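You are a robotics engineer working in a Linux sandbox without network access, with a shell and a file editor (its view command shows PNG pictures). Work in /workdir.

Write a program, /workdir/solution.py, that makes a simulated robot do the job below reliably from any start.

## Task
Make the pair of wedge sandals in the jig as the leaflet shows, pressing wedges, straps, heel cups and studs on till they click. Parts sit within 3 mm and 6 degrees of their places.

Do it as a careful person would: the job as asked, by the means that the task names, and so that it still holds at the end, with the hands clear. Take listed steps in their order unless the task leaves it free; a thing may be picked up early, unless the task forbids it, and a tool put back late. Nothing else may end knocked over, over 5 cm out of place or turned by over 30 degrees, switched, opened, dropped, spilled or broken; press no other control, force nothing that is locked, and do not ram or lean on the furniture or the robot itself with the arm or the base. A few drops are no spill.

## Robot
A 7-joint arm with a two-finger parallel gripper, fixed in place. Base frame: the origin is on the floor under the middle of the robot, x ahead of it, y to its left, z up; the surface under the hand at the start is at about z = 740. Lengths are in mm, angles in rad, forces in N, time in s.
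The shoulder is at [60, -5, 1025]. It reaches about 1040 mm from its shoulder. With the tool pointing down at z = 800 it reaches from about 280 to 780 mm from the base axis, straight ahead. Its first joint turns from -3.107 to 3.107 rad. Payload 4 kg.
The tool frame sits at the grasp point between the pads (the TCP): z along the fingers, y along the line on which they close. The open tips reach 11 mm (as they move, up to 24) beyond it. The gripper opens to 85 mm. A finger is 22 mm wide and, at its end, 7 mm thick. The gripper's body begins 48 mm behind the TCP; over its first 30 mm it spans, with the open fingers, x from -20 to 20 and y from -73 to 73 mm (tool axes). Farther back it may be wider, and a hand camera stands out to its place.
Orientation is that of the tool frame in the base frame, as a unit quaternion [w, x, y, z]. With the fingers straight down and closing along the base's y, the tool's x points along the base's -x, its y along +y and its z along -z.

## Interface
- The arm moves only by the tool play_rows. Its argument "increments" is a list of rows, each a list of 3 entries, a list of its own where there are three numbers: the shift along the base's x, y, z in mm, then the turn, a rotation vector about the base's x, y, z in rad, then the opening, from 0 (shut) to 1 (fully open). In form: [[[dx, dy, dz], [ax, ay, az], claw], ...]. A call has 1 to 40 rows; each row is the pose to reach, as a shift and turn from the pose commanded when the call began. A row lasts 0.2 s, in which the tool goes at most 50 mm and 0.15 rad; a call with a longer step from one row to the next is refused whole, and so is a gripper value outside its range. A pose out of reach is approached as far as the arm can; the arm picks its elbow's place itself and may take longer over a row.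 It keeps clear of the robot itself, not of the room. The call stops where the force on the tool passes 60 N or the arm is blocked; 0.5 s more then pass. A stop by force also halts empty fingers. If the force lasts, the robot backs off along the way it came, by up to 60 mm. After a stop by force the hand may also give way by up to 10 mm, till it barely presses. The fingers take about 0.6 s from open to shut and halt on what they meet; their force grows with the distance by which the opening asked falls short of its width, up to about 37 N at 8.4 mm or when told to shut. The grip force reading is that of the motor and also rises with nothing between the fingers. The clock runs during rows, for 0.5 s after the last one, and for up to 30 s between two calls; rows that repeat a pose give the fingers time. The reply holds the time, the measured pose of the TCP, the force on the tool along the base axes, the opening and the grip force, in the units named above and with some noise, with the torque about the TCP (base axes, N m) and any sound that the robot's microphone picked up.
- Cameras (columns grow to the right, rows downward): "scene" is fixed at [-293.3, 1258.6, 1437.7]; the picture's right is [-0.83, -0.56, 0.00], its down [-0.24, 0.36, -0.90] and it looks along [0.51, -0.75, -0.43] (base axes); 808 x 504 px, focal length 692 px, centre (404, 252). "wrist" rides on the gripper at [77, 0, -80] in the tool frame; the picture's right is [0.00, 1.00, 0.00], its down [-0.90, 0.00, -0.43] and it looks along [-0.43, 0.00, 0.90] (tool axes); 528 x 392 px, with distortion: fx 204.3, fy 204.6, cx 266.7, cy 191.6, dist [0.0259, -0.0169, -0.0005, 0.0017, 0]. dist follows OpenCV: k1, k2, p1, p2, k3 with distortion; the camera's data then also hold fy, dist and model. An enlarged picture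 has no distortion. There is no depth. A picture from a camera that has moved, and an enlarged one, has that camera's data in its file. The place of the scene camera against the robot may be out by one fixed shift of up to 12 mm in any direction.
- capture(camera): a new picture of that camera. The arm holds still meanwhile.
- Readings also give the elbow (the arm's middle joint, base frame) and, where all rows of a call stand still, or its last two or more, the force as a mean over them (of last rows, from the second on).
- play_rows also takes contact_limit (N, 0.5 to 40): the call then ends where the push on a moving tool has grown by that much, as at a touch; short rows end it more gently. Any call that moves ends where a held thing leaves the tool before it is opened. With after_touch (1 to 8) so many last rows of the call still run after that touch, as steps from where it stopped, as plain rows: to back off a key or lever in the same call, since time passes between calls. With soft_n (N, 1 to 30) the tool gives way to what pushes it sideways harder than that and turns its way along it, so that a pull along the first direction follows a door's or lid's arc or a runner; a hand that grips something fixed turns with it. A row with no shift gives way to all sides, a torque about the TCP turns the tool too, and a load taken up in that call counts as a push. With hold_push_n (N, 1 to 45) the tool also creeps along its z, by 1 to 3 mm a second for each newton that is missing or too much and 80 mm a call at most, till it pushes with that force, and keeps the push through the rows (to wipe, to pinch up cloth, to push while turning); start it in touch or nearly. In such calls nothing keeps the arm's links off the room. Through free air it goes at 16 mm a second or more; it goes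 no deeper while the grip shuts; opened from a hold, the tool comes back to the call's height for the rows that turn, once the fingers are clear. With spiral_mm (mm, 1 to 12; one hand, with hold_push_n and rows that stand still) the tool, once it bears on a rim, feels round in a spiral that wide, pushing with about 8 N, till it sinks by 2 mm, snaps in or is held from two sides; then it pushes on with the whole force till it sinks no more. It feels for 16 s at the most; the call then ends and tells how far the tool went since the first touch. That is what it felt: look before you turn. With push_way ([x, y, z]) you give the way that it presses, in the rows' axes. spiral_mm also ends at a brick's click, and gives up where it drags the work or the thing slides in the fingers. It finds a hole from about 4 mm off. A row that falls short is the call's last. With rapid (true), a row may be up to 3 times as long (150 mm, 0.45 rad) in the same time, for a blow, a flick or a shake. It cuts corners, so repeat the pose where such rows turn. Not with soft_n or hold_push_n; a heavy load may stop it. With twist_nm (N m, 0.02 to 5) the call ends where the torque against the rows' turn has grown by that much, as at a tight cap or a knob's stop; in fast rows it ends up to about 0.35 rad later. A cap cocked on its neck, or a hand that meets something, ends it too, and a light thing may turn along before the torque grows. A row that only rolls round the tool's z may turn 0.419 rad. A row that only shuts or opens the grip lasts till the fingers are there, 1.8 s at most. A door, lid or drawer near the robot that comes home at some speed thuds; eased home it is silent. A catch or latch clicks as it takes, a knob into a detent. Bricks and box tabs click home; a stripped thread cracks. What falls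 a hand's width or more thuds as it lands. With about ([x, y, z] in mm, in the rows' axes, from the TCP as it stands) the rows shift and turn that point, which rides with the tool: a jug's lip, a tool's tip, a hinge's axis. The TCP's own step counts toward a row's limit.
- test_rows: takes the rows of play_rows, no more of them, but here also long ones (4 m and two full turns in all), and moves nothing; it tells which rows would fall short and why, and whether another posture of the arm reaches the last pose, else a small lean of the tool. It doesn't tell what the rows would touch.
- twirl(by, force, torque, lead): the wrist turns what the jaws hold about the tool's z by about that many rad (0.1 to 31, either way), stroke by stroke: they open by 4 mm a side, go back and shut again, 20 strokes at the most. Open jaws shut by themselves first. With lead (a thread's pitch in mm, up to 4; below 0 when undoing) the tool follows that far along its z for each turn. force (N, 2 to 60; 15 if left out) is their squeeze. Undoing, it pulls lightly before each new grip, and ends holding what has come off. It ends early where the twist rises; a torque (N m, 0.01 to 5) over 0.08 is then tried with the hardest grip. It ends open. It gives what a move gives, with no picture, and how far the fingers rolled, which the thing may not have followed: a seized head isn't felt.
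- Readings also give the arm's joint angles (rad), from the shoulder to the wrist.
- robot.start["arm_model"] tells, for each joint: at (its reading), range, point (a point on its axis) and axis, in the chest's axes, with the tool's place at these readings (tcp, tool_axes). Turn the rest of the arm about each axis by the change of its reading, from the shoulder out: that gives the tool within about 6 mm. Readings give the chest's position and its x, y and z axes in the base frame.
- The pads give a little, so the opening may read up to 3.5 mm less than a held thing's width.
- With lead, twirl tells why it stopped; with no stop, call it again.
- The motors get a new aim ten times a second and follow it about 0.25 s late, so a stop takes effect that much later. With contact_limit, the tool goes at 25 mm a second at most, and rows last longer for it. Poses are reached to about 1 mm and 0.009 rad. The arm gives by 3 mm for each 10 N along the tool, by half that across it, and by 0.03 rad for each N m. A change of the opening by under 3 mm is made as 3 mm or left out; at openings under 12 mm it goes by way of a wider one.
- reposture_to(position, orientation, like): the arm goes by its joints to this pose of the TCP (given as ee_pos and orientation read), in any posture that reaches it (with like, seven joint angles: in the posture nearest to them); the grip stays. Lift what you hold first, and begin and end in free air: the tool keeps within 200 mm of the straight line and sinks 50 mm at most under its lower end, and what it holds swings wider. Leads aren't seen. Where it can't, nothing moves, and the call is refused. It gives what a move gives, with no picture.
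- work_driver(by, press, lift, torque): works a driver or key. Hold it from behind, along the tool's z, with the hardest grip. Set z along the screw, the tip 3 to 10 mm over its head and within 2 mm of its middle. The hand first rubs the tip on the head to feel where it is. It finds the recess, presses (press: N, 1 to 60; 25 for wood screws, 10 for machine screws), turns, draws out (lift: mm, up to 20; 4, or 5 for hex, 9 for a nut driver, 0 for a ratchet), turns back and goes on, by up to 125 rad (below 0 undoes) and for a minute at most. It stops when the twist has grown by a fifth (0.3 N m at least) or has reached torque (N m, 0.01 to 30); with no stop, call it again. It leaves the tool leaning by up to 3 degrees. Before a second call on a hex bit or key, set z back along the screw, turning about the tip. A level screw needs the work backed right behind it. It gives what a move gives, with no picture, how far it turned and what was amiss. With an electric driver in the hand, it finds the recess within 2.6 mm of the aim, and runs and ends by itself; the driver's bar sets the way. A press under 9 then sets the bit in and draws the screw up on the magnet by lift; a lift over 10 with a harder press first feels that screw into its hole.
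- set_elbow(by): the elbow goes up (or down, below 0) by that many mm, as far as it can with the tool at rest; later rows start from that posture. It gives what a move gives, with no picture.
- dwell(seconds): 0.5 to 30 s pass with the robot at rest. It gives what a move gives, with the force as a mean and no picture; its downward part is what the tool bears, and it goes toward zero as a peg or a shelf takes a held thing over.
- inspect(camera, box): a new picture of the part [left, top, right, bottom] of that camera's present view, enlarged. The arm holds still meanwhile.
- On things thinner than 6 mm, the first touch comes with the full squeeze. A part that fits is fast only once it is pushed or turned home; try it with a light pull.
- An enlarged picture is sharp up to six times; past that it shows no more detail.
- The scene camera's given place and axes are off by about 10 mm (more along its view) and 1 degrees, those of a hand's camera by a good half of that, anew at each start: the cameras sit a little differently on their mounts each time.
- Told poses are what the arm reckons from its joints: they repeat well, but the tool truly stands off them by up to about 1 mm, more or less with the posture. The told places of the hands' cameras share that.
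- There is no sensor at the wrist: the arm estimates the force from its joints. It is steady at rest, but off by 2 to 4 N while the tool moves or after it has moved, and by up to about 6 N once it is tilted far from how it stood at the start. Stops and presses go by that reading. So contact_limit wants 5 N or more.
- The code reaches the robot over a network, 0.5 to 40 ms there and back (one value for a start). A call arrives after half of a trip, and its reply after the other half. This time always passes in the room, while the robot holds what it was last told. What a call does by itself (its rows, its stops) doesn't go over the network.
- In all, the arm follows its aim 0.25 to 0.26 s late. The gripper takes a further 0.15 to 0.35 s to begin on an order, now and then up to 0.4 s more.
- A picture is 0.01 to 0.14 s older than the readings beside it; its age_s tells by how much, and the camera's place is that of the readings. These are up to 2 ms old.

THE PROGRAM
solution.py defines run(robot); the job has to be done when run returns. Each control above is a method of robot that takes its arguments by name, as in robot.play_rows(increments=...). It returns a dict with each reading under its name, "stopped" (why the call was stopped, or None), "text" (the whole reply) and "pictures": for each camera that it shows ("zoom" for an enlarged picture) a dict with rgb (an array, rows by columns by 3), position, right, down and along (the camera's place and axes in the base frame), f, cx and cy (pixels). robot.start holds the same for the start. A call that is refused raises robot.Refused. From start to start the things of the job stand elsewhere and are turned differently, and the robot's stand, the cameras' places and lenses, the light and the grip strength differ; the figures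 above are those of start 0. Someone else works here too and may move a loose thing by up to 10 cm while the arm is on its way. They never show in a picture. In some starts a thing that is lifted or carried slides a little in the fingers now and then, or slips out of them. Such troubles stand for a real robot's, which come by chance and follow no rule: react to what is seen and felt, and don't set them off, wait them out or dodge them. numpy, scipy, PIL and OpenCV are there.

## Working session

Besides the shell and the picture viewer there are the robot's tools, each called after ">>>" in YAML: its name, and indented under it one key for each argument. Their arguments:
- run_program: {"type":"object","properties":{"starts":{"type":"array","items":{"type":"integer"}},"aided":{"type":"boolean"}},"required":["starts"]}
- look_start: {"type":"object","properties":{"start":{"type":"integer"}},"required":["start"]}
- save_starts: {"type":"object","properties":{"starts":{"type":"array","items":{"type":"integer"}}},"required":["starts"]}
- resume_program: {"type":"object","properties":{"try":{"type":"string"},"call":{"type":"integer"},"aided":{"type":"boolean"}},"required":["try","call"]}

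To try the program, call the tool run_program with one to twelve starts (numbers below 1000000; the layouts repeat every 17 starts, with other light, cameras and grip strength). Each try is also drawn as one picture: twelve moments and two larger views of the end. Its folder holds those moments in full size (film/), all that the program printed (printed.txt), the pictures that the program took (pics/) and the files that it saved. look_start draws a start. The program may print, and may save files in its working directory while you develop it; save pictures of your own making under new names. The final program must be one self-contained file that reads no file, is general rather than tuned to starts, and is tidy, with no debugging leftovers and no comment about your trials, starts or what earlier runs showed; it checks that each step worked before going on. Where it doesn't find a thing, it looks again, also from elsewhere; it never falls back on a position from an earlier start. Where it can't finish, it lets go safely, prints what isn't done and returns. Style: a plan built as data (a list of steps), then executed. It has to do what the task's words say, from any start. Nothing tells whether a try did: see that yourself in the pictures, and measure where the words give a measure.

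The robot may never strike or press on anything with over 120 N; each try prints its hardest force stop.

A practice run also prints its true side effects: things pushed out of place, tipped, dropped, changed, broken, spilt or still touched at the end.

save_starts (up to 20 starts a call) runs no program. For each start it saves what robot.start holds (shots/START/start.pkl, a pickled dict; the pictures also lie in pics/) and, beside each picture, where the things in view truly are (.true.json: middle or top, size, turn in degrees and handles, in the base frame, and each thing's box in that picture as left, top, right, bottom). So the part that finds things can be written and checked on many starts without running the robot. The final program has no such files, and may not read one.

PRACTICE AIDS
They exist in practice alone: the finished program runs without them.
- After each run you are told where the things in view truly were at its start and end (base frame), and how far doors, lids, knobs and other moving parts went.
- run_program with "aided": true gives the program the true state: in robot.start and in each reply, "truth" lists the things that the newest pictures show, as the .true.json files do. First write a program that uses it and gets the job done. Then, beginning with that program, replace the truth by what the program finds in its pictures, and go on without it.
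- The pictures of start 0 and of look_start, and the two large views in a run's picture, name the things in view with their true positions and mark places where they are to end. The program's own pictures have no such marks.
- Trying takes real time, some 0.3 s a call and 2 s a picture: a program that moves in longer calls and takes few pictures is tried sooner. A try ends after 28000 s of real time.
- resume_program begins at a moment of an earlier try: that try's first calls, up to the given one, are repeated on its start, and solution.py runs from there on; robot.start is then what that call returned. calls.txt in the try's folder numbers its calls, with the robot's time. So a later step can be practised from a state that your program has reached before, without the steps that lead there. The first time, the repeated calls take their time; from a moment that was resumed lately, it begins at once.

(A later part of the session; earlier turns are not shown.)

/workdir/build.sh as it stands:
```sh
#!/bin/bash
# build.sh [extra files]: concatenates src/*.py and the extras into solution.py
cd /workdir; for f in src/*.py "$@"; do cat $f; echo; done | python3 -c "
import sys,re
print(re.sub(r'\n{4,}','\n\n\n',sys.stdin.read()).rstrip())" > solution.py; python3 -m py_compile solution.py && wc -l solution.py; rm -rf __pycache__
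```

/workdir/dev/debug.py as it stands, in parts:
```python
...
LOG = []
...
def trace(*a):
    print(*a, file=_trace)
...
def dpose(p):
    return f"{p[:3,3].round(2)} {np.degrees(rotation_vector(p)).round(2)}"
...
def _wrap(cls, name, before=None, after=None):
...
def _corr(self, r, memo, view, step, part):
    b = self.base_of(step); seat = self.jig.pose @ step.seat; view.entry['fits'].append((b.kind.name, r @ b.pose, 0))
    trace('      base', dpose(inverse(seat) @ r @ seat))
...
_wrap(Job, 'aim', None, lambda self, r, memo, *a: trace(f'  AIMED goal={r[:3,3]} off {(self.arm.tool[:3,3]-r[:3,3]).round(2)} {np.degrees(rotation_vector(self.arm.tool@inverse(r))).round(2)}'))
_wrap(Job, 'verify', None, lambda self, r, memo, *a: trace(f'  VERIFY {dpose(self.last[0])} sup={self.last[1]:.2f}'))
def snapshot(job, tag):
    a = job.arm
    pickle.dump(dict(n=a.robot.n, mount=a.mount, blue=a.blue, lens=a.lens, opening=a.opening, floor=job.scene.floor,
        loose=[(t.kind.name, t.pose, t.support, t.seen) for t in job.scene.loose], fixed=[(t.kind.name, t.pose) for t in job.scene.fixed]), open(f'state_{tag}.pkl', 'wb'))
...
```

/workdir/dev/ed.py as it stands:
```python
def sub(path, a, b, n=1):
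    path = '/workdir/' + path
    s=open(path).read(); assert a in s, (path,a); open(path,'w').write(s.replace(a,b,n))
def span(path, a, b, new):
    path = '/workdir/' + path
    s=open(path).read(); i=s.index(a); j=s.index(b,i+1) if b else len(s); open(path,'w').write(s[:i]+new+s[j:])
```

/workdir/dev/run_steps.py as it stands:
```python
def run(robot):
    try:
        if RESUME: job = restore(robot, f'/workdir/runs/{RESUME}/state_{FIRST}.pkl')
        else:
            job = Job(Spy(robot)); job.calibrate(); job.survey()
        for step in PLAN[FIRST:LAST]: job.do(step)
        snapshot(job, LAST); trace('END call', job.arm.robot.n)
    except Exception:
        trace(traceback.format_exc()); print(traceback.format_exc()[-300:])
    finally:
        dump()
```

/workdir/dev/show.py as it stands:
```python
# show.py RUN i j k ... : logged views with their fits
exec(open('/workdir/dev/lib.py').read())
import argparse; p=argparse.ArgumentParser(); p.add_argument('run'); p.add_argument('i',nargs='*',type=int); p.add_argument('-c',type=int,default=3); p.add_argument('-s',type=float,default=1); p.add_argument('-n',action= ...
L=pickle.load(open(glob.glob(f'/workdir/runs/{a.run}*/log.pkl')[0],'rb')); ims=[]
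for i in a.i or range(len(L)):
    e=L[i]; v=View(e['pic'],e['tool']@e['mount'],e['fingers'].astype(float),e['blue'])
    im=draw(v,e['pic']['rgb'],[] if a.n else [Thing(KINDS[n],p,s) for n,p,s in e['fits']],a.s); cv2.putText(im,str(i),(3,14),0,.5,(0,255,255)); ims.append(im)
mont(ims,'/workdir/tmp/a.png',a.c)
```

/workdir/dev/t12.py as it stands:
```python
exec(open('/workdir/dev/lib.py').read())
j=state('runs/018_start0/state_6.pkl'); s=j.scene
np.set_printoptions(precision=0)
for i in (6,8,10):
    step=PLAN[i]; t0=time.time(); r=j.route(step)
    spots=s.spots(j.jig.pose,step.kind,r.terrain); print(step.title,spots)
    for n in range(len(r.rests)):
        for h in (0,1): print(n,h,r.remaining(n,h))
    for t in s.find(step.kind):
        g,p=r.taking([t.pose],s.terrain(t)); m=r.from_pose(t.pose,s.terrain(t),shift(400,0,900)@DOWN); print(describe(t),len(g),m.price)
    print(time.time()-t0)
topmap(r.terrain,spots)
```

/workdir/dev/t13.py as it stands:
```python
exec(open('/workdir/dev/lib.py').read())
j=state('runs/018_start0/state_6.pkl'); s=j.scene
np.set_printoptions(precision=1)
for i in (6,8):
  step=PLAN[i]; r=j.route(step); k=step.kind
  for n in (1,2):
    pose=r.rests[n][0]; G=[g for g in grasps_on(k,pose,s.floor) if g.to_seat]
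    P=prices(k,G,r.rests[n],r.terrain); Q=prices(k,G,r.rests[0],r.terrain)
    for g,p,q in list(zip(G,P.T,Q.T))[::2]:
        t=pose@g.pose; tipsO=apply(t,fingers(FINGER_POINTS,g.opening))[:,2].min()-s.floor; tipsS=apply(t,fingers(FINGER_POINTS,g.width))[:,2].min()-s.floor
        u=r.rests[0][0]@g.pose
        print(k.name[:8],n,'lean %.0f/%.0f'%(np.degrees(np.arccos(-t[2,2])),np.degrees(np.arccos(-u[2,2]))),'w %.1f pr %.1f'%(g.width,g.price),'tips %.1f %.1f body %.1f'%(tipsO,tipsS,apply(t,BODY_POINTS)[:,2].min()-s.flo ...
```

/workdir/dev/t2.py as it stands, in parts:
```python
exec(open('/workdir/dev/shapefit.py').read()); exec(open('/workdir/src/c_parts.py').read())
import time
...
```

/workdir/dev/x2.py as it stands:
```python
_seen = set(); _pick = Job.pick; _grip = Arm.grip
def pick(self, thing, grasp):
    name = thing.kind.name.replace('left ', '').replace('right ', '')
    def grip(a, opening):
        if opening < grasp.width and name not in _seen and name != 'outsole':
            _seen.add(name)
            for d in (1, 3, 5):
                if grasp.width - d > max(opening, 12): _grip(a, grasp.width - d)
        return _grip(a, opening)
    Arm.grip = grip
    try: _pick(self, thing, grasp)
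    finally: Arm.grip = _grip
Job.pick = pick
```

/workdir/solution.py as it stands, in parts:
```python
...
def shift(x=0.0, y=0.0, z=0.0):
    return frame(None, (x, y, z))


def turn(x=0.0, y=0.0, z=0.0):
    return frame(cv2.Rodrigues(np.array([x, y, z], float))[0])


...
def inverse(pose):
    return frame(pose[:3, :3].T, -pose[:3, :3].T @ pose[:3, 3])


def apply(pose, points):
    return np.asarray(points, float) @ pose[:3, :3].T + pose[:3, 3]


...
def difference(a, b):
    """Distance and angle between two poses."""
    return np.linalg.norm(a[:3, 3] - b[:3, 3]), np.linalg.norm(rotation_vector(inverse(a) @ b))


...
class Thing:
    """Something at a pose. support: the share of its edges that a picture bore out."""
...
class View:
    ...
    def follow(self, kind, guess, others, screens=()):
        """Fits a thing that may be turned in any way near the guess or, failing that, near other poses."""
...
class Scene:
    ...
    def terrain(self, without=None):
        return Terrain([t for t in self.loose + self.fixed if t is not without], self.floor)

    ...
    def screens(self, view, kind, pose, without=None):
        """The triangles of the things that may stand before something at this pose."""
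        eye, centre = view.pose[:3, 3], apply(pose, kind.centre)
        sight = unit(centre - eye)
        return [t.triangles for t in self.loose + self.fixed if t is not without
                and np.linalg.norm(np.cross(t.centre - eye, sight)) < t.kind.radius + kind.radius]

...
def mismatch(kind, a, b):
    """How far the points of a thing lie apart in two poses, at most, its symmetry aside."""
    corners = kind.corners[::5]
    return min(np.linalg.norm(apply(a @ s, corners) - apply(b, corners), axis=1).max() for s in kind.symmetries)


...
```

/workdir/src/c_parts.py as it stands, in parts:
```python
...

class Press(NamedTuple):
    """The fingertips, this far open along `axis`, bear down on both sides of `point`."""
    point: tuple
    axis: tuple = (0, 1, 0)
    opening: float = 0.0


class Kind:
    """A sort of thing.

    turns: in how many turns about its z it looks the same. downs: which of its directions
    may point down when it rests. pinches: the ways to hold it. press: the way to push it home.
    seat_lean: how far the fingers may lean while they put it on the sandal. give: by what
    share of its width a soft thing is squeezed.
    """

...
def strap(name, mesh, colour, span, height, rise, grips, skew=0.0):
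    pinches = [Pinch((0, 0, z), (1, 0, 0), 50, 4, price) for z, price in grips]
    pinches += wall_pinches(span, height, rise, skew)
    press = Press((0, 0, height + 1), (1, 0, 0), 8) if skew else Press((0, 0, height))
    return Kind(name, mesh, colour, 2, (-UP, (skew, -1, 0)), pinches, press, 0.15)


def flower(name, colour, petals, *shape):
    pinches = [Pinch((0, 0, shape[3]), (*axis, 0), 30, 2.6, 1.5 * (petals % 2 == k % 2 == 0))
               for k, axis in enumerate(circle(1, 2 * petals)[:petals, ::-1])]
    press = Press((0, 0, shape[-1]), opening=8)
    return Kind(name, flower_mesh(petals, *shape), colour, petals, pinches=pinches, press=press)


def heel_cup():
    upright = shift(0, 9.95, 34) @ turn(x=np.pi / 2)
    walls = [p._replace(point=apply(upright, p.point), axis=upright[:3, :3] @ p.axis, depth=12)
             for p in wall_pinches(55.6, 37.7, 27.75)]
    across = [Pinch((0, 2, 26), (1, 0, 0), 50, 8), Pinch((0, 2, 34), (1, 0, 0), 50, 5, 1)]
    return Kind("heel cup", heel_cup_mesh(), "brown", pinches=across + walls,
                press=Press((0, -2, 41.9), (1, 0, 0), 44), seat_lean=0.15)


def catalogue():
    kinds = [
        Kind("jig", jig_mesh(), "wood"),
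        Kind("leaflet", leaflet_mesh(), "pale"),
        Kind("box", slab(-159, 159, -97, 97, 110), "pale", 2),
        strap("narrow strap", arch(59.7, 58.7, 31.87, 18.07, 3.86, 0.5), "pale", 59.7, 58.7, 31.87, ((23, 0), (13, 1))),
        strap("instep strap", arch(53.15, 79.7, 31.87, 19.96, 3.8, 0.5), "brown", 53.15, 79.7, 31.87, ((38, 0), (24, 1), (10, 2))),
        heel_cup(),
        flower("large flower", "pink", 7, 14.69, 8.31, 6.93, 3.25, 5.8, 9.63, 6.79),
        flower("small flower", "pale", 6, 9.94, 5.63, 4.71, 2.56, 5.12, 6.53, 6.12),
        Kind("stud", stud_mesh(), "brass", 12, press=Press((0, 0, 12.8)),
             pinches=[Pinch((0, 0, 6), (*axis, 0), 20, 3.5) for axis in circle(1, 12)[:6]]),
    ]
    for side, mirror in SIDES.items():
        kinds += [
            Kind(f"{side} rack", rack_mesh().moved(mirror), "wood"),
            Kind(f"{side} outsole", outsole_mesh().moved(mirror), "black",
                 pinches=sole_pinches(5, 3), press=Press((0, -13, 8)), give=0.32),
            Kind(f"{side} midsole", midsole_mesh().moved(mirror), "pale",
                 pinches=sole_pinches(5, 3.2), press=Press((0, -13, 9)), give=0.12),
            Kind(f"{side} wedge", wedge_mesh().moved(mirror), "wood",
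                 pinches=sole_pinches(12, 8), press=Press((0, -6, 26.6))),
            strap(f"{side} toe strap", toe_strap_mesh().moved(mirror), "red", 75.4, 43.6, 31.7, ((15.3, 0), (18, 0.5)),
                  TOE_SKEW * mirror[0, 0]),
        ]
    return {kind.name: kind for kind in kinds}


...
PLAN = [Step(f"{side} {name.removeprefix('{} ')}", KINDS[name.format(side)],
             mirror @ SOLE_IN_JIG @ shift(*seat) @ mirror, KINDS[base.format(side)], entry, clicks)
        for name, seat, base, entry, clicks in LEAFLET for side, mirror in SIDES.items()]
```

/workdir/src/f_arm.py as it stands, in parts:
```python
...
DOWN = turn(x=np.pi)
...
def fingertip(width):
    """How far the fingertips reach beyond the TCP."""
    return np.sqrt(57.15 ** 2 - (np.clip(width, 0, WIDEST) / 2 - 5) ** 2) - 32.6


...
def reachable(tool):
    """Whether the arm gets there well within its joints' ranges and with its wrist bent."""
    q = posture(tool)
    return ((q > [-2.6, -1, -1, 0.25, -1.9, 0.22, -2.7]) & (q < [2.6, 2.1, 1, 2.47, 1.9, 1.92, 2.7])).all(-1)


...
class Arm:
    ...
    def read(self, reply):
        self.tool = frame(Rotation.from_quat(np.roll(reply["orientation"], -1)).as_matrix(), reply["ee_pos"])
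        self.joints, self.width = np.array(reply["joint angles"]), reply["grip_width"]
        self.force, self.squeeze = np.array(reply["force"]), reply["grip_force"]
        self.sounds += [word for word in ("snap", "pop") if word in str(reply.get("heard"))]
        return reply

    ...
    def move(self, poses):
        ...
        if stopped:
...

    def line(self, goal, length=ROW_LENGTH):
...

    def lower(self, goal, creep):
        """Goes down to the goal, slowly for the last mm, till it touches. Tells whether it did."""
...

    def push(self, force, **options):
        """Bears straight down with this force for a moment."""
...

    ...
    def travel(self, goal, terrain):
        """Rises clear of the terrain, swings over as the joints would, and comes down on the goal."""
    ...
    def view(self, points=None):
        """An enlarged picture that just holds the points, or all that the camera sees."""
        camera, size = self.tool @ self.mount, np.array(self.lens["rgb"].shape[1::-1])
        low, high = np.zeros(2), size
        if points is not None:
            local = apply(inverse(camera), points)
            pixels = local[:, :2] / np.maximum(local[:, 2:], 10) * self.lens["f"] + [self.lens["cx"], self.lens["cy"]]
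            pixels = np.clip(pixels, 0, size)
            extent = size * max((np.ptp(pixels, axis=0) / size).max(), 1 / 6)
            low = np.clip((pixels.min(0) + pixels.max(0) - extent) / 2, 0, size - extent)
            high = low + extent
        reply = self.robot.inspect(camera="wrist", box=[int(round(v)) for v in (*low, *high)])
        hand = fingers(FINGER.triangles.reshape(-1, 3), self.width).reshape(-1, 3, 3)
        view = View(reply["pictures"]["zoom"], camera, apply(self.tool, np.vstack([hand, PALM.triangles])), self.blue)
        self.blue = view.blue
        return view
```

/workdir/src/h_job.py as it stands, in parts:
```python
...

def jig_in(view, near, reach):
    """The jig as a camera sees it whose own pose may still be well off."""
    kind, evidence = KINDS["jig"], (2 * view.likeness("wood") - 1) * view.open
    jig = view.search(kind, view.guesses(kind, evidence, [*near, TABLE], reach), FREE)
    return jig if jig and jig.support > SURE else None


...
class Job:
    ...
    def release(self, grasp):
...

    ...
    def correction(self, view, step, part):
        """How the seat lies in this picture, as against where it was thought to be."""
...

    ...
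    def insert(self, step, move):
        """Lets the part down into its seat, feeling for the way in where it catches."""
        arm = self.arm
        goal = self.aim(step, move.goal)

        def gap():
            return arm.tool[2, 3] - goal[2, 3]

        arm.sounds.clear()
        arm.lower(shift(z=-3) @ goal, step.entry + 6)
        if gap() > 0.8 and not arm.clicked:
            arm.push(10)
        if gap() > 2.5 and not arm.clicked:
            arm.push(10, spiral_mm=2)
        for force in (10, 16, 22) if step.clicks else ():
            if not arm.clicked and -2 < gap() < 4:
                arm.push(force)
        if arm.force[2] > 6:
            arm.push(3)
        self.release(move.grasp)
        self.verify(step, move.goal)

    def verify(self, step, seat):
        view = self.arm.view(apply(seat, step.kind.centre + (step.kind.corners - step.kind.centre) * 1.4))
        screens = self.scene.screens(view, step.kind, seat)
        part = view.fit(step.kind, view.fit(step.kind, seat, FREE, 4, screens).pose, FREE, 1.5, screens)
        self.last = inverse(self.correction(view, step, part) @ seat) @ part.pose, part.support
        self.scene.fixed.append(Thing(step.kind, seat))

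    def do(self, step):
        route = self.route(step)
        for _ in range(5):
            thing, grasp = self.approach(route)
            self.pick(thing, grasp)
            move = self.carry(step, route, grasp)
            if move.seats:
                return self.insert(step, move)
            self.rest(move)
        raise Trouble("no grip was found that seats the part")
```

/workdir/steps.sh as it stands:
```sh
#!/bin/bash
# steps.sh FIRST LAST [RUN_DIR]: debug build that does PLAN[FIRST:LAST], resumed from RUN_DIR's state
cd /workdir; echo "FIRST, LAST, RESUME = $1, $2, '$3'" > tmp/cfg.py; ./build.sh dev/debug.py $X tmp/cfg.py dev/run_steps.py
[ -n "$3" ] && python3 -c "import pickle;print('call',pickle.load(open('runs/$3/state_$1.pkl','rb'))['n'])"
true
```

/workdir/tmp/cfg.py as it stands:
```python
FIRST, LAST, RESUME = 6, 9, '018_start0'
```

```bash
cd /workdir; sed -i 's/^LEANS = .*/LEANS = np.radians([0, 13, -13, 26, -26, 38, -38, 45, -45, 52, -52])/' src/g_planner.py; python3 dev/t13.py | awk '$NF>0 && $(NF-1)>0'; python3 dev/t12.py | grep -v "^0 \|^[12] 0";  X=dev/x2.py ./steps.sh 6 9 018_start0
```

```text
left toe 1 lean 53/38 w 75.4 pr 4.0 tips 2.9 1.4 body 17.7 stand tips 1.5 6 15
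left toe 1 lean 53/38 w 75.3 pr 4.4 tips 2.9 1.4 body 17.7 stand tips 4.2 6 15
left toe 2 lean 39/52 w 75.4 pr 4.4 tips 3.5 1.4 body 13.8 stand tips 0.9 16 8
narrow s 1 lean 45/45 w 59.7 pr 0.0 tips 2.5 0.6 body 28.1 stand tips 10.2 10 13
narrow s 1 lean 52/38 w 59.7 pr 0.0 tips 2.3 0.6 body 16.6 stand tips 11.0 8 15
narrow s 1 lean 52/38 w 59.7 pr 1.0 tips 2.3 0.6 body 16.6 stand tips 1.0 8 15
narrow s 2 lean 26/64 w 59.7 pr 0.0 tips 3.1 0.6 body 36.5 stand tips 11.4 21 6
narrow s 2 lean 38/52 w 59.7 pr 0.0 tips 2.8 0.6 body 12.6 stand tips 10.0 15 8
left toe strap [array([398., 380., 740.]), array([ 398., -440.,  740.])]
1 1 [14. 14. 14. 15. inf 15. 15. 15. 15. inf inf inf inf inf 15. 14. 15. 15. inf inf 15. 14. 14. 15.]
2 1 [14. 14. 14. 15. inf 15. 15. 15. 15. inf inf inf inf inf 15. 14. 15. 15. inf inf 15. 14. 14. 15.]
left toe strap   c=[735. 395. 751.] yaw=85.9 tilt=90.0 sup=0.76 seen=1.00 38 24.64165937883957
5.326545715332031
left narrow strap [array([398., 400., 740.]), array([ 398., -440.,  740.])]
1 1 [10.  9.  9. 10. 10. 10. 10.  9.  9. 10. inf inf 10. 10. 10. 10.  9.  9. 10. inf 12. 10.  9.  9.]
2 1 [10.  9.  9. 10. 10. 10. 10.  9.  9. 10. inf inf 10. 10. 10. 10.  9.  9. 10. inf 12. 10.  9.  9.]
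narrow strap     c=[631.   4. 749.] yaw=-53.6 tilt=90.0 sup=0.91 seen=1.00 126 17.170127747791447
narrow strap     c=[832. 304. 749.] yaw=48.3 tilt=90.0 sup=0.90 seen=1.00 19 20.474088437083758
narrow strap     c=[888. 216. 769.] yaw=174.1 tilt=5.4 sup=0.85 seen=0.62 0 inf
9.407203912734985
left instep strap [array([398., 380., 740.]), array([ 398., -440.,  740.])]
1 1 [10.  9.  9.  9.  9.  9.  9.  9.  9.  9. inf inf  9.  9.  9.  9.  9.  9. 10. inf 11.  9.  9.  9.]
2 1 [10.  9.  9.  9.  9.  9.  9.  9.  9.  9. inf inf  9.  9.  9.  9.  9.  9. 10. inf 11.  9.  9.  9.]
instep strap     c=[643. 205. 754.] yaw=47.1 tilt=98.1 sup=0.82 seen=1.00 203 14.173277084475837
instep strap     c=[ 714. -132.  750.] yaw=-85.9 tilt=90.0 sup=0.83 seen=1.00 126 13.862153314544639
9.88301134109497
1649 solution.py
call 149
```

>>> resume_program:
  try: "018_start0"
  call: 149

```text
start 0: the program ran to its end; ended at 530 s after 141 calls; force stops 0; side effects: none; picture: runs/020_start0/film.png
truly, at the start (base frame, mm): left outsole middle [442.0, 235.0, 752.0], turned -87.0 degrees; left midsole middle [435.0, 347.0, 744.0], turned -90.0 degrees; large flower middle [543.0, 509.0, 743.0], turned 34.0 degrees; small flower middle [720.0, 226.0, 743.0], turned -126.0 degrees; right outsole middle [436.0, -130.0, 752.0], turned 104.0 degrees; right midsole middle [450.0, -259.0, 744.0], turned -90.0 degrees; large flower middle [713.0, -3.0, 743.0], turned -88.0 degrees; small flower middle [708.0, 84.0, 743.0], turned 117.0 degrees; left cork wedge middle [404.0, 539.0, 758.0], turned -3.0 degrees; left toe strap middle [735.0, 395.0, 751.0], turned 86.0 degrees; narrow strap middle [833.0, 304.0, 749.0], turned 48.0 degrees; instep strap middle [643.0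, 205.0, 754.0], turned 47.0 degrees; heel cup middle [612.0, 141.0, 761.0], turned -38.0 degrees; flower stud middle [691.0, 305.0, 746.0], turned -173.0 degrees; right cork wedge middle [457.0, -438.0, 758.0], turned -151.0 degrees; right toe strap middle [629.0, -414.0, 755.0], turned 78.0 degrees
truly, at the end (base frame, mm): left outsole middle [459.0, 108.0, 762.0], turned -90.0 degrees; left midsole middle [459.0, 108.0, 762.0], turned -90.0 degrees; large flower middle [543.0, 509.0, 743.0], turned 34.0 degrees; small flower middle [720.0, 226.0, 743.0], turned -126.0 degrees; right outsole middle [459.0, -8.0, 762.0], turned -90.0 degrees; right midsole middle [459.0, -8.0, 762.0], turned -90.0 degrees; large flower middle [713.0, -3.0, 743.0], turned -88.0 degrees; small flower middle [708.0, 84.0, 743.0], turned 117.0 degrees; left cork wedge middle [459.0, 108.0, 785.0], turned -90.0 degrees; left toe strap middle [522.0, 107.0, 809.0], turned -90.0 degrees; narrow strap middle [833.0, 304.0, 749.0], turned 48.0 degrees; instep strap middle [643.0, 205.0, 754.0], turned 47.0 degrees; heel cup middle [612.0, 141.0, 761.0], turned -38.0 degrees; flower stud middle [691.0, 305.0, 746.0], turned -173.0 degrees; right cork wedge middle [459.0, -8.0, 785.0], turned -90.0 degrees; right toe strap middle [522.0, -7.0, 809.0], turned -90.0 degrees
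```

```bash
cd /workdir; cat > tr.sh <<'E'
#!/bin/bash
# tr.sh RUN [grep -v pattern]: compact trace
cat /workdir/runs/$1*/trace.txt | sed -e "s/, 'push_way': \[0, 0, -1\]//; s/'contact_limit': 6/CL/; s/'hold_push_n'/P/; s/stopped in row \([0-9]*\): the force on the tool changed.*/TOUCH \1/; s/ q=\[[^]]*\]//; s/'the tool went since the first touch'/went/; s/  */ /g" | grep -v "^ File\|^ [a-z~^]*[~^]\|view [0-9]" | grep -v "${2:-zzzz}" | cut -c1-170
E
chmod +x tr.sh; ./tr.sh 020 'play\[[0-9]*\] d=[^{]*$'; python3 dev/show.py 020 -c 6 -s 0.66
```

```text
STEP 6 left toe strap call=149 t=0 cpu=1
 PICK left toe strap c=[734.5 394.4 749.8] yaw=85.6 tilt=91.4 sup=0.80 seen=1.00 w=6.8 lean=15 goal=[713.73 363.63 769.3 ]
 #153 272.3s play[8] d=[ -0.1 0. -34.3] {CL} p=[713.7, 363.6, 768.7] F=[0.5, -1.8, -0.9] w=16.8/0 
 load sup=0.71 moved [ 1.68 0.46 -1.3 ] [2.2 0.6 1.5]
 REST [367.77 391.1 750.62] [71.89 59.7 46.72] price=20.3 goal=[368.91 357.52 769.69]
 #159 281.6s play[8] d=[ 0. -0. -15.9] {CL} p=[369.0, 357.6, 768.9] F=[0.5, 0.1, 0.6] w=6.0/35 TOUCH 8
 PICK left toe strap c=[398. 380.5 750.7] yaw=69.6 tilt=90.0 sup=0.71 seen=1.00 w=75.4 lean=53 goal=[387.11 387.29 765.94]
 #166 296.8s play[8] d=[ 0. -0. -33.7] {CL} p=[386.7, 387.1, 766.3] F=[1.6, -0.1, 0.1] w=85.2/0 
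 load sup=0.68 moved [ 0.11 -0.16 0.41] [ 0. 0.9 -0.5]
 REST [397.88 379.96 739.75] [ 0. 0. 90.] price=8.2 goal=[381.26 379.96 759.51]
 #173 310.8s play[8] d=[ -0. 0. -15.9] {CL} p=[381.3, 380.1, 759.4] F=[1.2, -1.2, -1.0] w=75.6/36 TOUCH 8
 PICK left toe strap c=[397.2 379.9 771.7] yaw=90.3 tilt=0.0 sup=0.75 seen=1.00 w=75.4 lean=0 goal=[397.19 379.92 765.19]
 #179 321.5s play[17] d=[ 0. -0. -76.1] {CL} p=[397.6, 380.1, 765.5] F=[-0.3, 0.1, 0.2] w=85.2/0 
 load sup=0.75 moved [-0.18 0.29 0.08] [ 0.1 -0.2 0. ]
 load sup=0.75 moved [-0.06 -0. 0.05] [-0. 0. 0.]
 base [-0.13 0.49 -0.33] [ 0.06 0.05 -0.19]
 AIMED goal=[521.03 107.43 800.35] off [ 0.47 -0.43 12.95] [ 0.14 0.33 -0.13]
 #188 337.1s play[14] d=[ -0.1 0.1 -16.1] {CL} p=[520.9, 107.3, 801.9] F=[0.5, -1.8, -0.8] w=75.2/37 TOUCH 14
 #189 338.6s play[5] d=[0. 0. 0.] {P: 10} p=[521.6, 107.6, 801.7] F=[-2.8, -2.2, 11.0] w=75.2/36 
 #190 340.2s play[5] d=[0. 0. 0.] {P: 10} p=[521.6, 107.5, 801.7] F=[-1.7, -1.5, 10.8] w=75.2/37 
 #191 341.7s play[5] d=[0. 0. 0.] {P: 16} p=[521.6, 107.5, 801.6] F=[-2.9, -1.8, 14.8] w=75.2/37 
 #192 343.3s play[5] d=[0. 0. 0.] {P: 22} p=[521.6, 107.6, 801.5] F=[-4.6, -2.1, 20.1] w=75.2/36 
 #193 344.8s play[5] d=[0. 0. 0.] {P: 3} p=[521.6, 107.4, 801.8] F=[0.3, -1.3, 3.2] w=75.2/37 
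 base [-0.06 0.69 -0.22] [ 0. -0.01 -0.19]
 VERIFY [0.11 0.96 1.78] [0.95 0.09 0.11] sup=0.77
STEP 7 right toe strap call=196 t=348 cpu=13
 + right toe strap c=[ 629.1 -411.9 753.9] yaw=82.1 tilt=89.5 sup=0.55 seen=0.98
 - right toe strap c=[ 629.5 -414.8 753.2] yaw=78.8 tilt=86.6 sup=0.74 seen=0.98
 PICK right toe strap c=[ 629.1 -411.9 753.9] yaw=82.1 tilt=89.5 sup=0.55 seen=0.98 w=6.4 lean=17 goal=[ 607.71 -448.18 772.39]
 #200 362.3s play[9] d=[ -0. -0.1 -37.9] {CL} p=[607.6, -448.0, 771.4] F=[1.5, -0.3, 0.5] w=16.8/0 
 load sup=0.54 moved [1.47 0.27 0.91] [-0.5 3.6 2. ]
 REST [ 377.66 -464.73 750.62] [ 47.77 103.84 110.4 ] price=20.3 goal=[ 417.41 -475.33 770.13]
 #206 373.5s play[8] d=[ 0.1 0.1 -16.1] {CL} p=[417.5, -475.9, 770.3] F=[-0.3, -0.8, 0.7] w=6.4/36 TOUCH 8
 PICK right toe strap c=[ 397.8 -441.5 750.7] yaw=138.7 tilt=90.0 sup=0.78 seen=1.00 w=75.4 lean=53 goal=[ 391.47 -452.67 765.94]
 #213 388.8s play[8] d=[ 0. 0. -33.8] {CL} p=[391.1, -452.6, 765.9] F=[1.5, -0.5, -0.8] w=85.2/0 
 load sup=0.64 moved [-0.06 0.36 0.05] [-0.5 1.1 0.9]
 REST [ 398.17 -440.04 739.75] [ 0. 0. 150.] price=8.2 goal=[ 390.4 -453.99 758.62]
 #219 401.5s play[8] d=[ -0.1 0.1 -16. ] {CL} p=[390.9, -454.5, 758.9] F=[0.3, 0.5, -0.2] w=75.6/36 TOUCH 8
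 PICK right toe strap c=[ 397.9 -441.4 771.8] yaw=150.0 tilt=0.0 sup=0.73 seen=1.00 w=75.4 lean=0 goal=[ 397.86 -441.4 765.24]
 #225 412.3s play[17] d=[ 0. 0.1 -76.1] {CL} p=[397.6, -441.4, 765.0] F=[0.3, -0.5, 0.1] w=85.2/0 
 load sup=0.73 moved [-0.07 0.32 0.27] [-0. -0. -0.2]
 load sup=0.71 moved [-0.04 0.02 0. ] [-0. -0. 0.]
 base [-0.26 0.49 -0.51] [ 0.04 0. -0.07]
 AIMED goal=[521.33 -6.65 799.97] off [-0.03 0.15 12.73] [ 0.14 0.08 -0.05]
 #233 425.9s play[14] d=[ 0. -0. -16.] {CL} p=[521.4, -7.3, 801.8] F=[-0.7, -0.3, -1.3] w=75.6/36 TOUCH 14
 #234 427.5s play[5] d=[0. 0. 0.] {P: 10} p=[522.0, -7.0, 801.8] F=[-2.9, -1.1, 10.6] w=75.6/37 
 #235 429.0s play[5] d=[0. 0. 0.] {P: 10} p=[521.9, -7.0, 801.9] F=[-1.2, -0.5, 8.4] w=75.6/36 
 #236 430.6s play[5] d=[0. 0. 0.] {P: 16} p=[522.0, -7.0, 801.8] F=[-3.6, -0.4, 16.2] w=75.6/37 
 #237 432.1s play[5] d=[0. 0. 0.] {P: 22} p=[522.0, -7.1, 801.7] F=[-6.4, 0.6, 22.3] w=75.6/37 
 #238 433.6s play[5] d=[0. 0. 0.] {P: 3} p=[522.0, -7.1, 802.0] F=[-1.8, -0.4, 2.9] w=75.6/36 
 base [-0.15 0.77 -0.21] [-0. -0. 0.05]
 VERIFY [0.26 0.88 2.08] [ 0.52 0. -0.46] sup=0.83
STEP 8 left narrow strap call=241 t=437 cpu=28
 PICK narrow strap c=[630.8 4.6 748.2] yaw=-53.5 tilt=90.0 sup=0.90 seen=1.00 w=59.7 lean=0 goal=[635.87 8.37 763.07]
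 #245 453.4s play[7] d=[ -0. 0.2 -29.5] {CL} p=[636.4, 8.1, 763.2] F=[-0.6, -2.2, -1.2] w=70.4/0 
 load sup=0.84 moved [-0.6 0.83 0.38] [-0. 0.5 0.2]
 REST [ 423.59 -425.36 748.78] [ 80.93 -46.72 -46.72] price=15.2 goal=[ 404.41 -436.17 764.34]
 #254 466.6s play[8] d=[ 0.1 -0. -16.1] {CL} p=[404.7, -436.4, 763.4] F=[1.9, 0.0, -1.1] w=59.6/36 TOUCH 8
 PICK narrow strap c=[ 399.7 -439.6 748.5] yaw=-60.0 tilt=90.0 sup=0.89 seen=1.00 w=59.7 lean=52 goal=[ 397.04 -441.14 760.66]
 #260 480.3s play[12] d=[ 0. 0.1 -36.1] {CL} p=[397.0, -441.4, 758.8] F=[0.5, -1.5, -1.9] w=70.0/0 TOUCH 12
 load sup=0.84 moved [-0.41 -0.81 0.04] [ 0.4 0.8 -0.1]
 REST [ 398.17 -440.04 739.75] [0. 0. 0.] price=7.2 goal=[ 397.96 -426.84 772.14]
 #268 493.5s play[8] d=[ -0.1 -0. -16. ] {CL} p=[398.2, -426.7, 772.1] F=[1.1, 0.2, -1.2] w=59.6/37 TOUCH 7
 PICK narrow strap c=[ 398.8 -438.9 768.9] yaw=0.3 tilt=0.0 sup=0.87 seen=1.00 w=59.7 lean=0 goal=[ 398.82 -438.9 777.43]
 #274 505.0s play[15] d=[ 0. -0.1 -70.5] {CL} p=[398.4, -439.2, 777.3] F=[1.1, -0.8, -1.1] w=69.6/0 
 load sup=0.84 moved [-0.51 -0.25 0.33] [ 0.1 -0.3 -0.1]
 load sup=0.80 moved [-0.05 -0.02 0.01] [ 0. -0. 0.1]
 base [-0.25 0.33 -0.47] [-0.04 0.02 -0.21]
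 AIMED goal=[471.58 112.77 812.17] off [ 0.02 -0.77 18.73] [-0.34 -0.1 -0.14]
 #282 519.0s play[18] d=[ -0. 0.2 -21.4] {CL} p=[471.3, 113.0, 813.7] F=[1.2, -0.2, -0.3] w=59.6/37 TOUCH 16
 #283 520.5s play[5] d=[0. 0. 0.] {P: 10} p=[471.7, 113.0, 813.5] F=[-1.1, -1.0, 9.9] w=59.6/37 
 #284 522.1s play[5] d=[0. 0. 0.] {P: 10} p=[471.8, 113.0, 813.5] F=[-1.1, -1.0, 9.9] w=59.6/37 
 #285 523.6s play[5] d=[0. 0. 0.] {P: 16} p=[471.8, 113.0, 813.4] F=[-2.7, -1.4, 16.1] w=59.6/37 
 #286 525.2s play[5] d=[0. 0. 0.] {P: 22} p=[471.8, 113.1, 813.3] F=[-4.5, -1.8, 22.4] w=59.6/37 
 #287 526.7s play[5] d=[0. 0. 0.] {P: 3} p=[471.7, 113.0, 813.6] F=[0.5, -0.3, 3.8] w=59.6/37 
 base [-0.31 0.37 -0.4 ] [ 0. 0.04 -0.18]
 VERIFY [-0.28 -0.3 1.2 ] [-0.11 0.02 0.11] sup=0.81
END call 290
```

View /workdir/tmp/a.png

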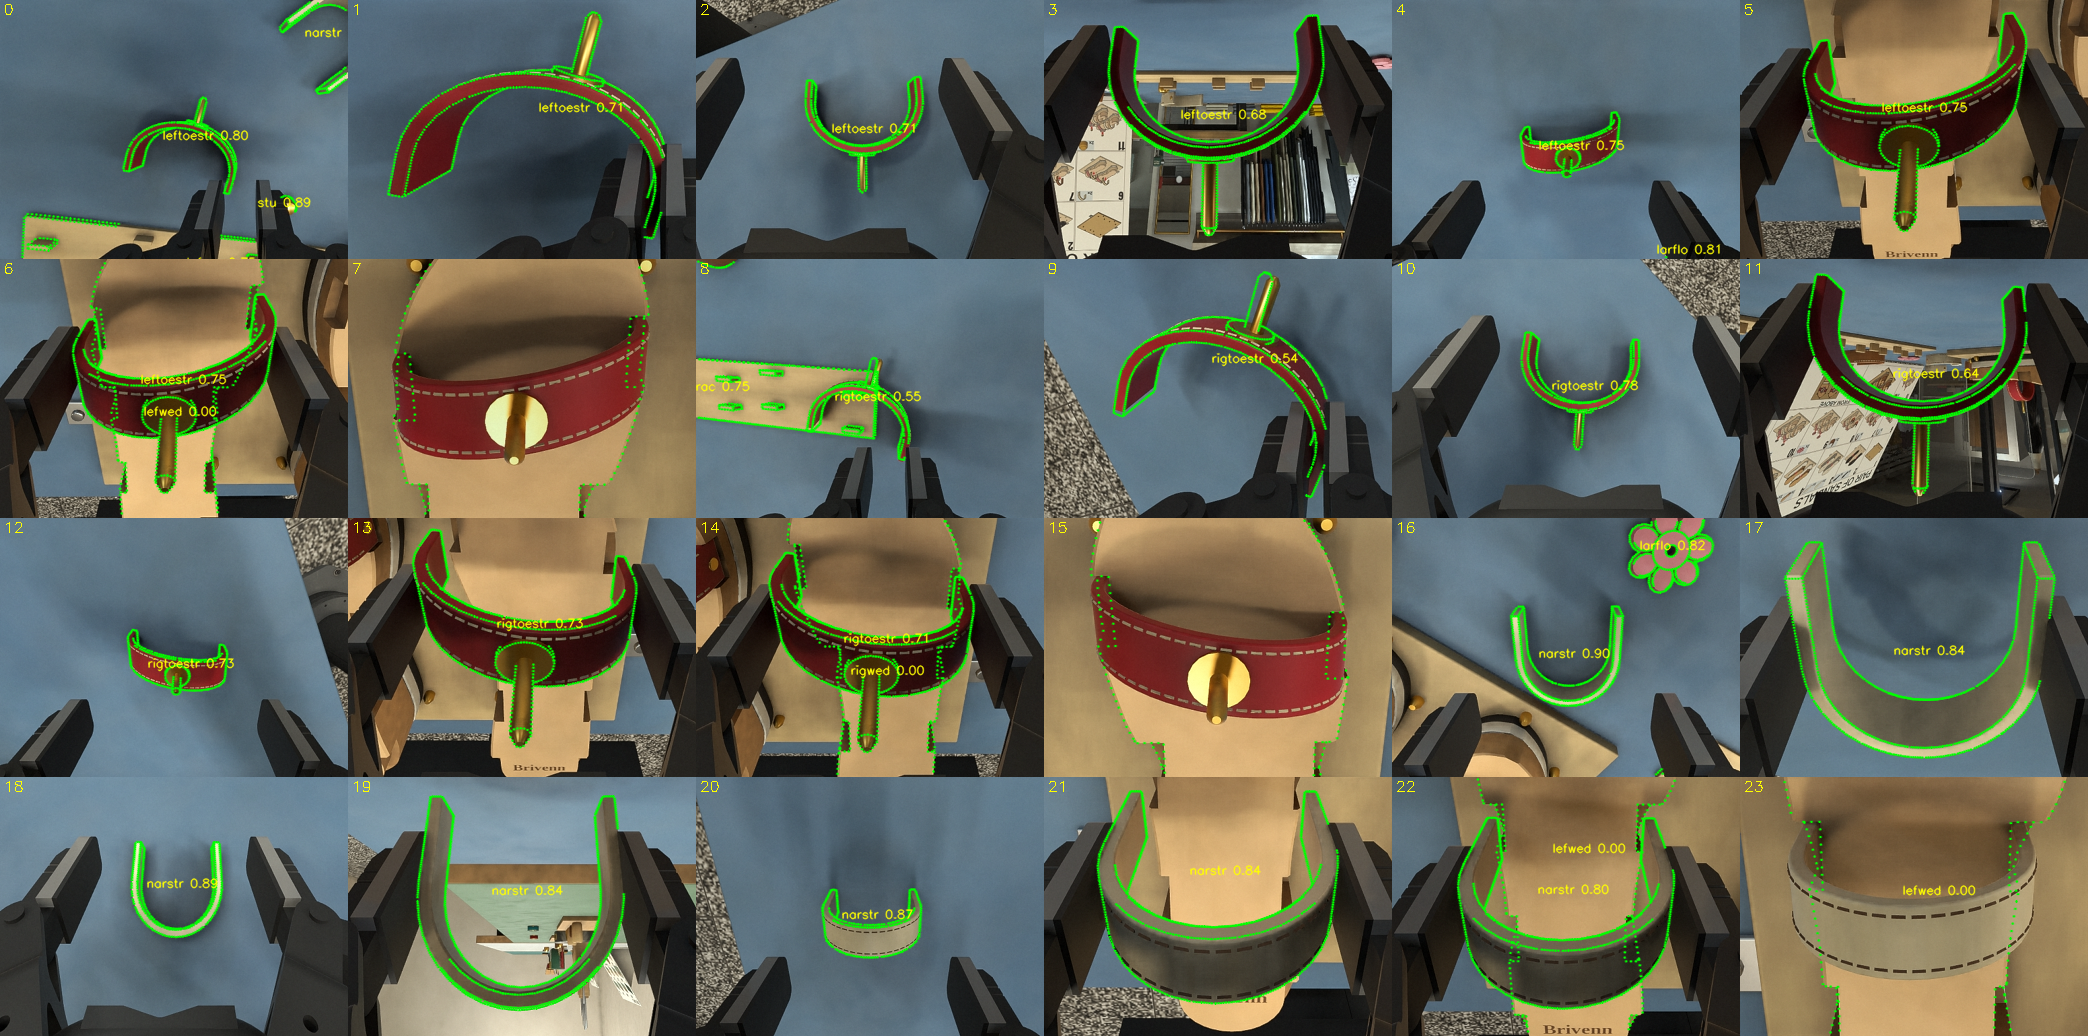

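```bash
cd /workdir; python3 - <<'E'
exec(open('dev/ed.py').read())
p='src/c_parts.py'
span(p,'class Press(','class Kind:','''class Press(NamedTuple):
    """The fingertips, this far open along the thing's x, bear down on both sides of `point`."""
    point: tuple
    opening: float = 0.0


''')
sub(p,'Press((0, 0, height + 1), (1, 0, 0), 8)','Press((0, 0, height + 1), 9)')
sub(p,'Press((0, 0, shape[-1]), opening=8)','Press((0, 0, shape[-1]), 9)')
sub(p,'Press((0, -2, 41.9), (1, 0, 0), 44)','Press((0, -2, 41.9), 44)')
sub(p,'Press((0, -6, 26.6))','Press((0, -2, 26.6))')
sub('src/f_arm.py','''reply = self.robot.inspect(camera="wrist", box=[int(round(v)) for v in (*low, *high)])''','''reply = self.read(self.robot.inspect(camera="wrist", box=[int(round(v)) for v in (*low, *high)]))''')
p='src/h_job.py'
span(p,'        arm.sounds.clear()','    def do(','''        arm.sounds.clear()
        arm.lower(shift(z=-3) @ goal, step.entry + 6)
        if gap() > (2.5 if step.clicks else 0.8) and not arm.clicked:
            arm.push(10)
        if gap() > 3 and not arm.clicked:
            arm.push(10, spiral_mm=2)
        if step.clicks and gap() < 4 and not arm.clicked:
            arm.push(20)
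        if arm.force[2] > 6:
            arm.push(3)
        self.release(move.grasp)

    def press(self, step, seat):
        """Pushes a part home with the fingertips, harder and harder till it clicks."""
        arm, press = self.arm, step.kind.press
        goals = [seat @ symmetry @ shift(*press.point) @ turn(z=quarter) @ DOWN @ shift(z=-fingertip(press.opening))
                 for symmetry in step.kind.symmetries for quarter in (np.pi / 2, -np.pi / 2)]
        goal = min(goals, key=lambda goal: difference(goal, arm.tool)[1] + 9 * ~reachable(goal))
        arm.opening = press.opening
        arm.travel(shift(z=40) @ goal, self.scene.terrain())
        arm.lower(shift(z=-3) @ goal, 8)
        for force in (24, 28, 32, 36, 40, 45) if step.clicks else (10,):
            if not arm.clicked:
                arm.push(force)
        arm.push(3)
        arm.opening = 70
        arm.line(shift(z=50) @ arm.aim, 15)

    def observe(self, step, seat):
        """The part as it lies at its seat."""
        kind = step.kind
        view = self.arm.view(apply(seat, kind.centre + (kind.corners - kind.centre) * (1 + 16 / kind.radius)))
        centre = shift(*apply(seat, kind.centre))
        askew = [centre @ tilt @ inverse(centre) @ seat for tilt in TILTS]
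        part = view.follow(kind, seat, askew, self.scene.screens(view, kind, seat))
        part.pose = inverse(self.correction(view, step, part)) @ part.pose
        return part

    def settle(self, step, seat):
        """Makes sure that the part is home."""
        part = self.observe(step, seat)
        if step.clicks and not self.arm.clicked:
            self.scene.loose.append(part)
            self.press(step, seat)
            self.scene.loose.remove(part)
            part = self.observe(step, seat)
        self.scene.fixed.append(Thing(step.kind, seat))

''')
sub(p,'''                return self.insert(step, move)''','''                self.insert(step, move)
                return self.settle(step, move.goal)''')
sub(p,'''

def jig_in(''','''TILTS = [shift(z=z) @ turn(x, y) for z in (3, 9, 16) for x in (-0.15, 0, 0.15) for y in (-0.15, 0, 0.15)]


def jig_in(''')
span('dev/debug.py',"_wrap(Job, 'verify'",'def snapshot','''def _obs(self, r, memo, step, seat):
    LOG[-1]['fits'].append((r.kind.name, r.pose, r.support))
    trace(f'  SEEN {dpose(inverse(seat) @ r.pose)} mis={mismatch(r.kind, seat, r.pose):.1f} sup={r.support:.2f}')
_wrap(Job, 'observe', None, _obs)
''')
sub('dev/debug.py',"view.entry['fits'].append((b.kind.name, r @ b.pose, 0))","pass")
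E
./steps.sh 9 20 020_start0; cat >> solution.py <<'E'

_restore = restore
def restore(robot, path):
    job = _restore(robot, path)
    for i in (6, 7, 8):
        job.arm.sounds.clear(); job.press(PLAN[i], job.jig.pose @ PLAN[i].seat)
    return job
E
```

```text
1666 solution.py
call 290
```

>>> resume_program:
  try: "020_start0"
  call: 290

```text
start 0: the program ran to its end; ended at 571 s after 20 calls; force stops 0; side effects: none; picture: runs/021_start0/film.png
truly, at the start (base frame, mm): left outsole middle [442.0, 235.0, 752.0], turned -87.0 degrees; left midsole middle [435.0, 347.0, 744.0], turned -90.0 degrees; large flower middle [543.0, 509.0, 743.0], turned 34.0 degrees; small flower middle [720.0, 226.0, 743.0], turned -126.0 degrees; right outsole middle [436.0, -130.0, 752.0], turned 104.0 degrees; right midsole middle [450.0, -259.0, 744.0], turned -90.0 degrees; large flower middle [713.0, -3.0, 743.0], turned -88.0 degrees; small flower middle [708.0, 84.0, 743.0], turned 117.0 degrees; left cork wedge middle [404.0, 539.0, 758.0], turned -3.0 degrees; left toe strap middle [735.0, 395.0, 751.0], turned 86.0 degrees; narrow strap middle [833.0, 304.0, 749.0], turned 48.0 degrees; instep strap middle [643.0, 205.0, 754.0], turned 47.0 degrees; heel cup middle [612.0, 141.0, 761.0], turned -38.0 degrees; flower stud middle [691.0, 305.0, 746.0], turned -173.0 degrees; right cork wedge middle [457.0, -438.0, 758.0], turned -151.0 degrees; right toe strap middle [629.0, -414.0, 755.0], turned 78.0 degrees
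truly, at the end (base frame, mm): left outsole middle [459.0, 108.0, 762.0], turned -90.0 degrees; left midsole middle [459.0, 108.0, 762.0], turned -90.0 degrees; large flower middle [543.0, 509.0, 743.0], turned 34.0 degrees; small flower middle [720.0, 226.0, 743.0], turned -126.0 degrees; right outsole middle [459.0, -8.0, 762.0], turned -90.0 degrees; right midsole middle [459.0, -8.0, 762.0], turned -90.0 degrees; large flower middle [713.0, -3.0, 743.0], turned -88.0 degrees; small flower middle [708.0, 84.0, 743.0], turned 117.0 degrees; left cork wedge middle [459.0, 108.0, 785.0], turned -90.0 degrees; left toe strap middle [522.0, 107.0, 808.0], turned -90.0 degrees; narrow strap middle [833.0, 304.0, 749.0], turned 48.0 degrees; instep strap middle [643.0, 205.0, 754.0], turned 47.0 degrees; heel cup middle [612.0, 141.0, 761.0], turned -38.0 degrees; flower stud middle [691.0, 305.0, 746.0], turned -173.0 degrees; right cork wedge middle [459.0, -8.0, 785.0], turned -90.0 degrees; right toe strap middle [522.0, -7.0, 808.0], turned -90.0 degrees
mera="wrist", box=[int(round(v)) for v in (*low, *high)]))
  File "solution.py", line 1023, in read
    self.tool = frame(Rotation.from_quat(np.roll(reply["orientation"], -1)).as_matrix(), reply["ee_pos"])
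                                                 ~~~~~^^^^^^^^^^^^^^^
KeyError: 'orientation'
```

```bash
cd /workdir; ./tr.sh 021 | head -24; python3 - <<'E'
exec(open('dev/ed.py').read())
sub('src/f_arm.py','''self.read(self.robot.inspect(camera="wrist", box=[int(round(v)) for v in (*low, *high)]))''','''self.robot.inspect(camera="wrist", box=[int(round(v)) for v in (*low, *high)])''')
E
./steps.sh 9 20 020_start0
```

```text
 #291 531.2s play[3] d=[49.5 -5.7 6.1] p=[521.5, 106.9, 883.4] F=[0.3, -0.5, -1.2] w=9.2/0 
 #292 534.0s play[14] d=[ -0.1 0. -43. ] {CL} p=[521.2, 106.9, 845.7] F=[1.1, 0.6, 1.3] w=9.2/0 TOUCH 11
 #293 535.5s play[5] d=[0. 0. 0.] {P: 24} p=[521.8, 107.4, 844.8] F=[-3.5, -0.7, 23.1] w=9.2/0 
 #294 537.0s play[5] d=[0. 0. 0.] {P: 28} p=[521.3, 107.3, 844.1] F=[-7.0, -1.8, 29.4] w=9.6/2 {'heard': 'snap'}
 #295 538.6s play[5] d=[0. 0. 0.] {P: 3} p=[521.0, 107.1, 844.5] F=[1.2, 0.3, 1.7] w=9.2/0 
 #296 540.1s play[5] d=[ 0. 0. 50.] p=[520.8, 106.7, 893.6] F=[-0.7, -0.9, -2.6] w=70.4/0 
 #297 542.0s play[4] d=[ -0.1 -114.1 -10.7] p=[520.7, -6.8, 883.0] F=[0.6, 0.2, -0.8] w=9.2/0 
 #298 545.1s play[14] d=[ 0. -0.1 -42.9] {CL} p=[520.8, -7.3, 845.7] F=[0.2, -0.6, 1.0] w=9.2/0 TOUCH 13
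 #299 546.7s play[5] d=[0. 0. 0.] {P: 24} p=[521.4, -6.9, 844.7] F=[-7.1, 0.3, 24.1] w=9.2/0 
 #300 548.2s play[5] d=[0. 0. 0.] {P: 28} p=[521.1, -7.0, 843.9] F=[-9.0, 0.0, 28.6] w=9.6/1 {'heard': 'snap'}
 #301 549.7s play[5] d=[0. 0. 0.] {P: 3} p=[520.6, -7.2, 844.2] F=[-0.8, 0.8, 3.5] w=9.2/0 
 #302 551.3s play[5] d=[ 0. 0. 50.] p=[521.2, -6.8, 892.6] F=[-0.8, 0.1, -2.6] w=70.4/0 
 #303 552.7s play[4] d=[-50. 119.4 3.6] p=[470.2, 112.1, 896.1] F=[0.6, -2.4, -1.6] w=0.0/28 
 #304 555.7s play[14] d=[ 0.2 0.1 -42.7] {CL} p=[471.5, 112.6, 859.2] F=[-0.7, -0.8, 0.5] w=0.0/28 TOUCH 12
 #305 557.2s play[5] d=[0. 0. 0.] {P: 24} p=[472.4, 113.1, 858.2] F=[-4.7, -1.3, 24.0] w=0.0/27 
 #306 558.8s play[5] d=[0. 0. 0.] {P: 28} p=[471.4, 112.8, 857.4] F=[-6.6, -1.4, 27.9] w=0.0/27 {'heard': 'snap'}
 #307 560.3s play[5] d=[0. 0. 0.] {P: 3} p=[471.4, 112.9, 857.8] F=[-1.2, 0.0, 4.0] w=0.0/26 
 #308 561.9s play[5] d=[ 0. 0. 50.] p=[470.9, 112.7, 905.7] F=[-0.7, -0.5, -0.4] w=70.0/0 
STEP 9 right narrow strap call=308 t=562 cpu=2
 #309 570.9s play[12] d=[353.5 166.3 -77. ] p=[824.5, 279.0, 829.0] F=[-1.6, -0.3, -2.1] w=18.0/0 
Traceback (most recent call last):
1666 solution.py
call 290
```

```bash
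cd /workdir; ./steps.sh 9 20 021_start0
```

```text
1666 solution.py
call 308
```

>>> resume_program:
  try: "021_start0"
  call: 308

```text
start 0: the program ran to its end; ended at 809 s after 122 calls; force stops 0; side effects: none; picture: runs/022_start0/film.png
truly, at the start (base frame, mm): left outsole middle [442.0, 235.0, 752.0], turned -87.0 degrees; left midsole middle [435.0, 347.0, 744.0], turned -90.0 degrees; large flower middle [543.0, 509.0, 743.0], turned 34.0 degrees; small flower middle [720.0, 226.0, 743.0], turned -126.0 degrees; right outsole middle [436.0, -130.0, 752.0], turned 104.0 degrees; right midsole middle [450.0, -259.0, 744.0], turned -90.0 degrees; large flower middle [713.0, -3.0, 743.0], turned -88.0 degrees; small flower middle [708.0, 84.0, 743.0], turned 117.0 degrees; left cork wedge middle [404.0, 539.0, 758.0], turned -3.0 degrees; left toe strap middle [735.0, 395.0, 751.0], turned 86.0 degrees; narrow strap middle [833.0, 304.0, 749.0], turned 48.0 degrees; instep strap middle [643.0, 205.0, 754.0], turned 47.0 degrees; heel cup middle [612.0, 141.0, 761.0], turned -38.0 degrees; flower stud middle [691.0, 305.0, 746.0], turned -173.0 degrees; right cork wedge middle [457.0, -438.0, 758.0], turned -151.0 degrees; right toe strap middle [629.0, -414.0, 755.0], turned 78.0 degrees
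truly, at the end (base frame, mm): left outsole middle [459.0, 108.0, 762.0], turned -90.0 degrees; left midsole middle [459.0, 108.0, 762.0], turned -90.0 degrees; large flower middle [543.0, 509.0, 743.0], turned 34.0 degrees; small flower middle [720.0, 226.0, 743.0], turned -126.0 degrees; right outsole middle [459.0, -8.0, 762.0], turned -90.0 degrees; right midsole middle [459.0, -8.0, 762.0], turned -90.0 degrees; large flower middle [713.0, -3.0, 743.0], turned -88.0 degrees; small flower middle [708.0, 84.0, 743.0], turned 117.0 degrees; left cork wedge middle [459.0, 108.0, 785.0], turned -90.0 degrees; left toe strap middle [522.0, 107.0, 808.0], turned -90.0 degrees; narrow strap middle [472.0, -12.0, 805.0], turned -90.0 degrees; instep strap middle [425.0, -12.0, 815.0], turned 90.0 degrees; heel cup middle [612.0, 141.0, 761.0], turned -38.0 degrees; flower stud middle [691.0, 305.0, 746.0], turned -173.0 degrees; right cork wedge middle [459.0, -8.0, 785.0], turned -90.0 degrees; right toe strap middle [522.0, -7.0, 808.0], turned -90.0 degrees
 g
    r = f(self, *a, **k)
  File "solution.py", line 1557, in do
    self.pick(thing, grasp)
    ~~~~~~~~~^^^^^^^^^^^^^^
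  File "solution.py", line 1608, in g
    r = f(self, *a, **k)
  File "solution.py", line 1423, in pick
    raise Trouble("the grip missed")
<run_path>.Trouble: the grip missed
```

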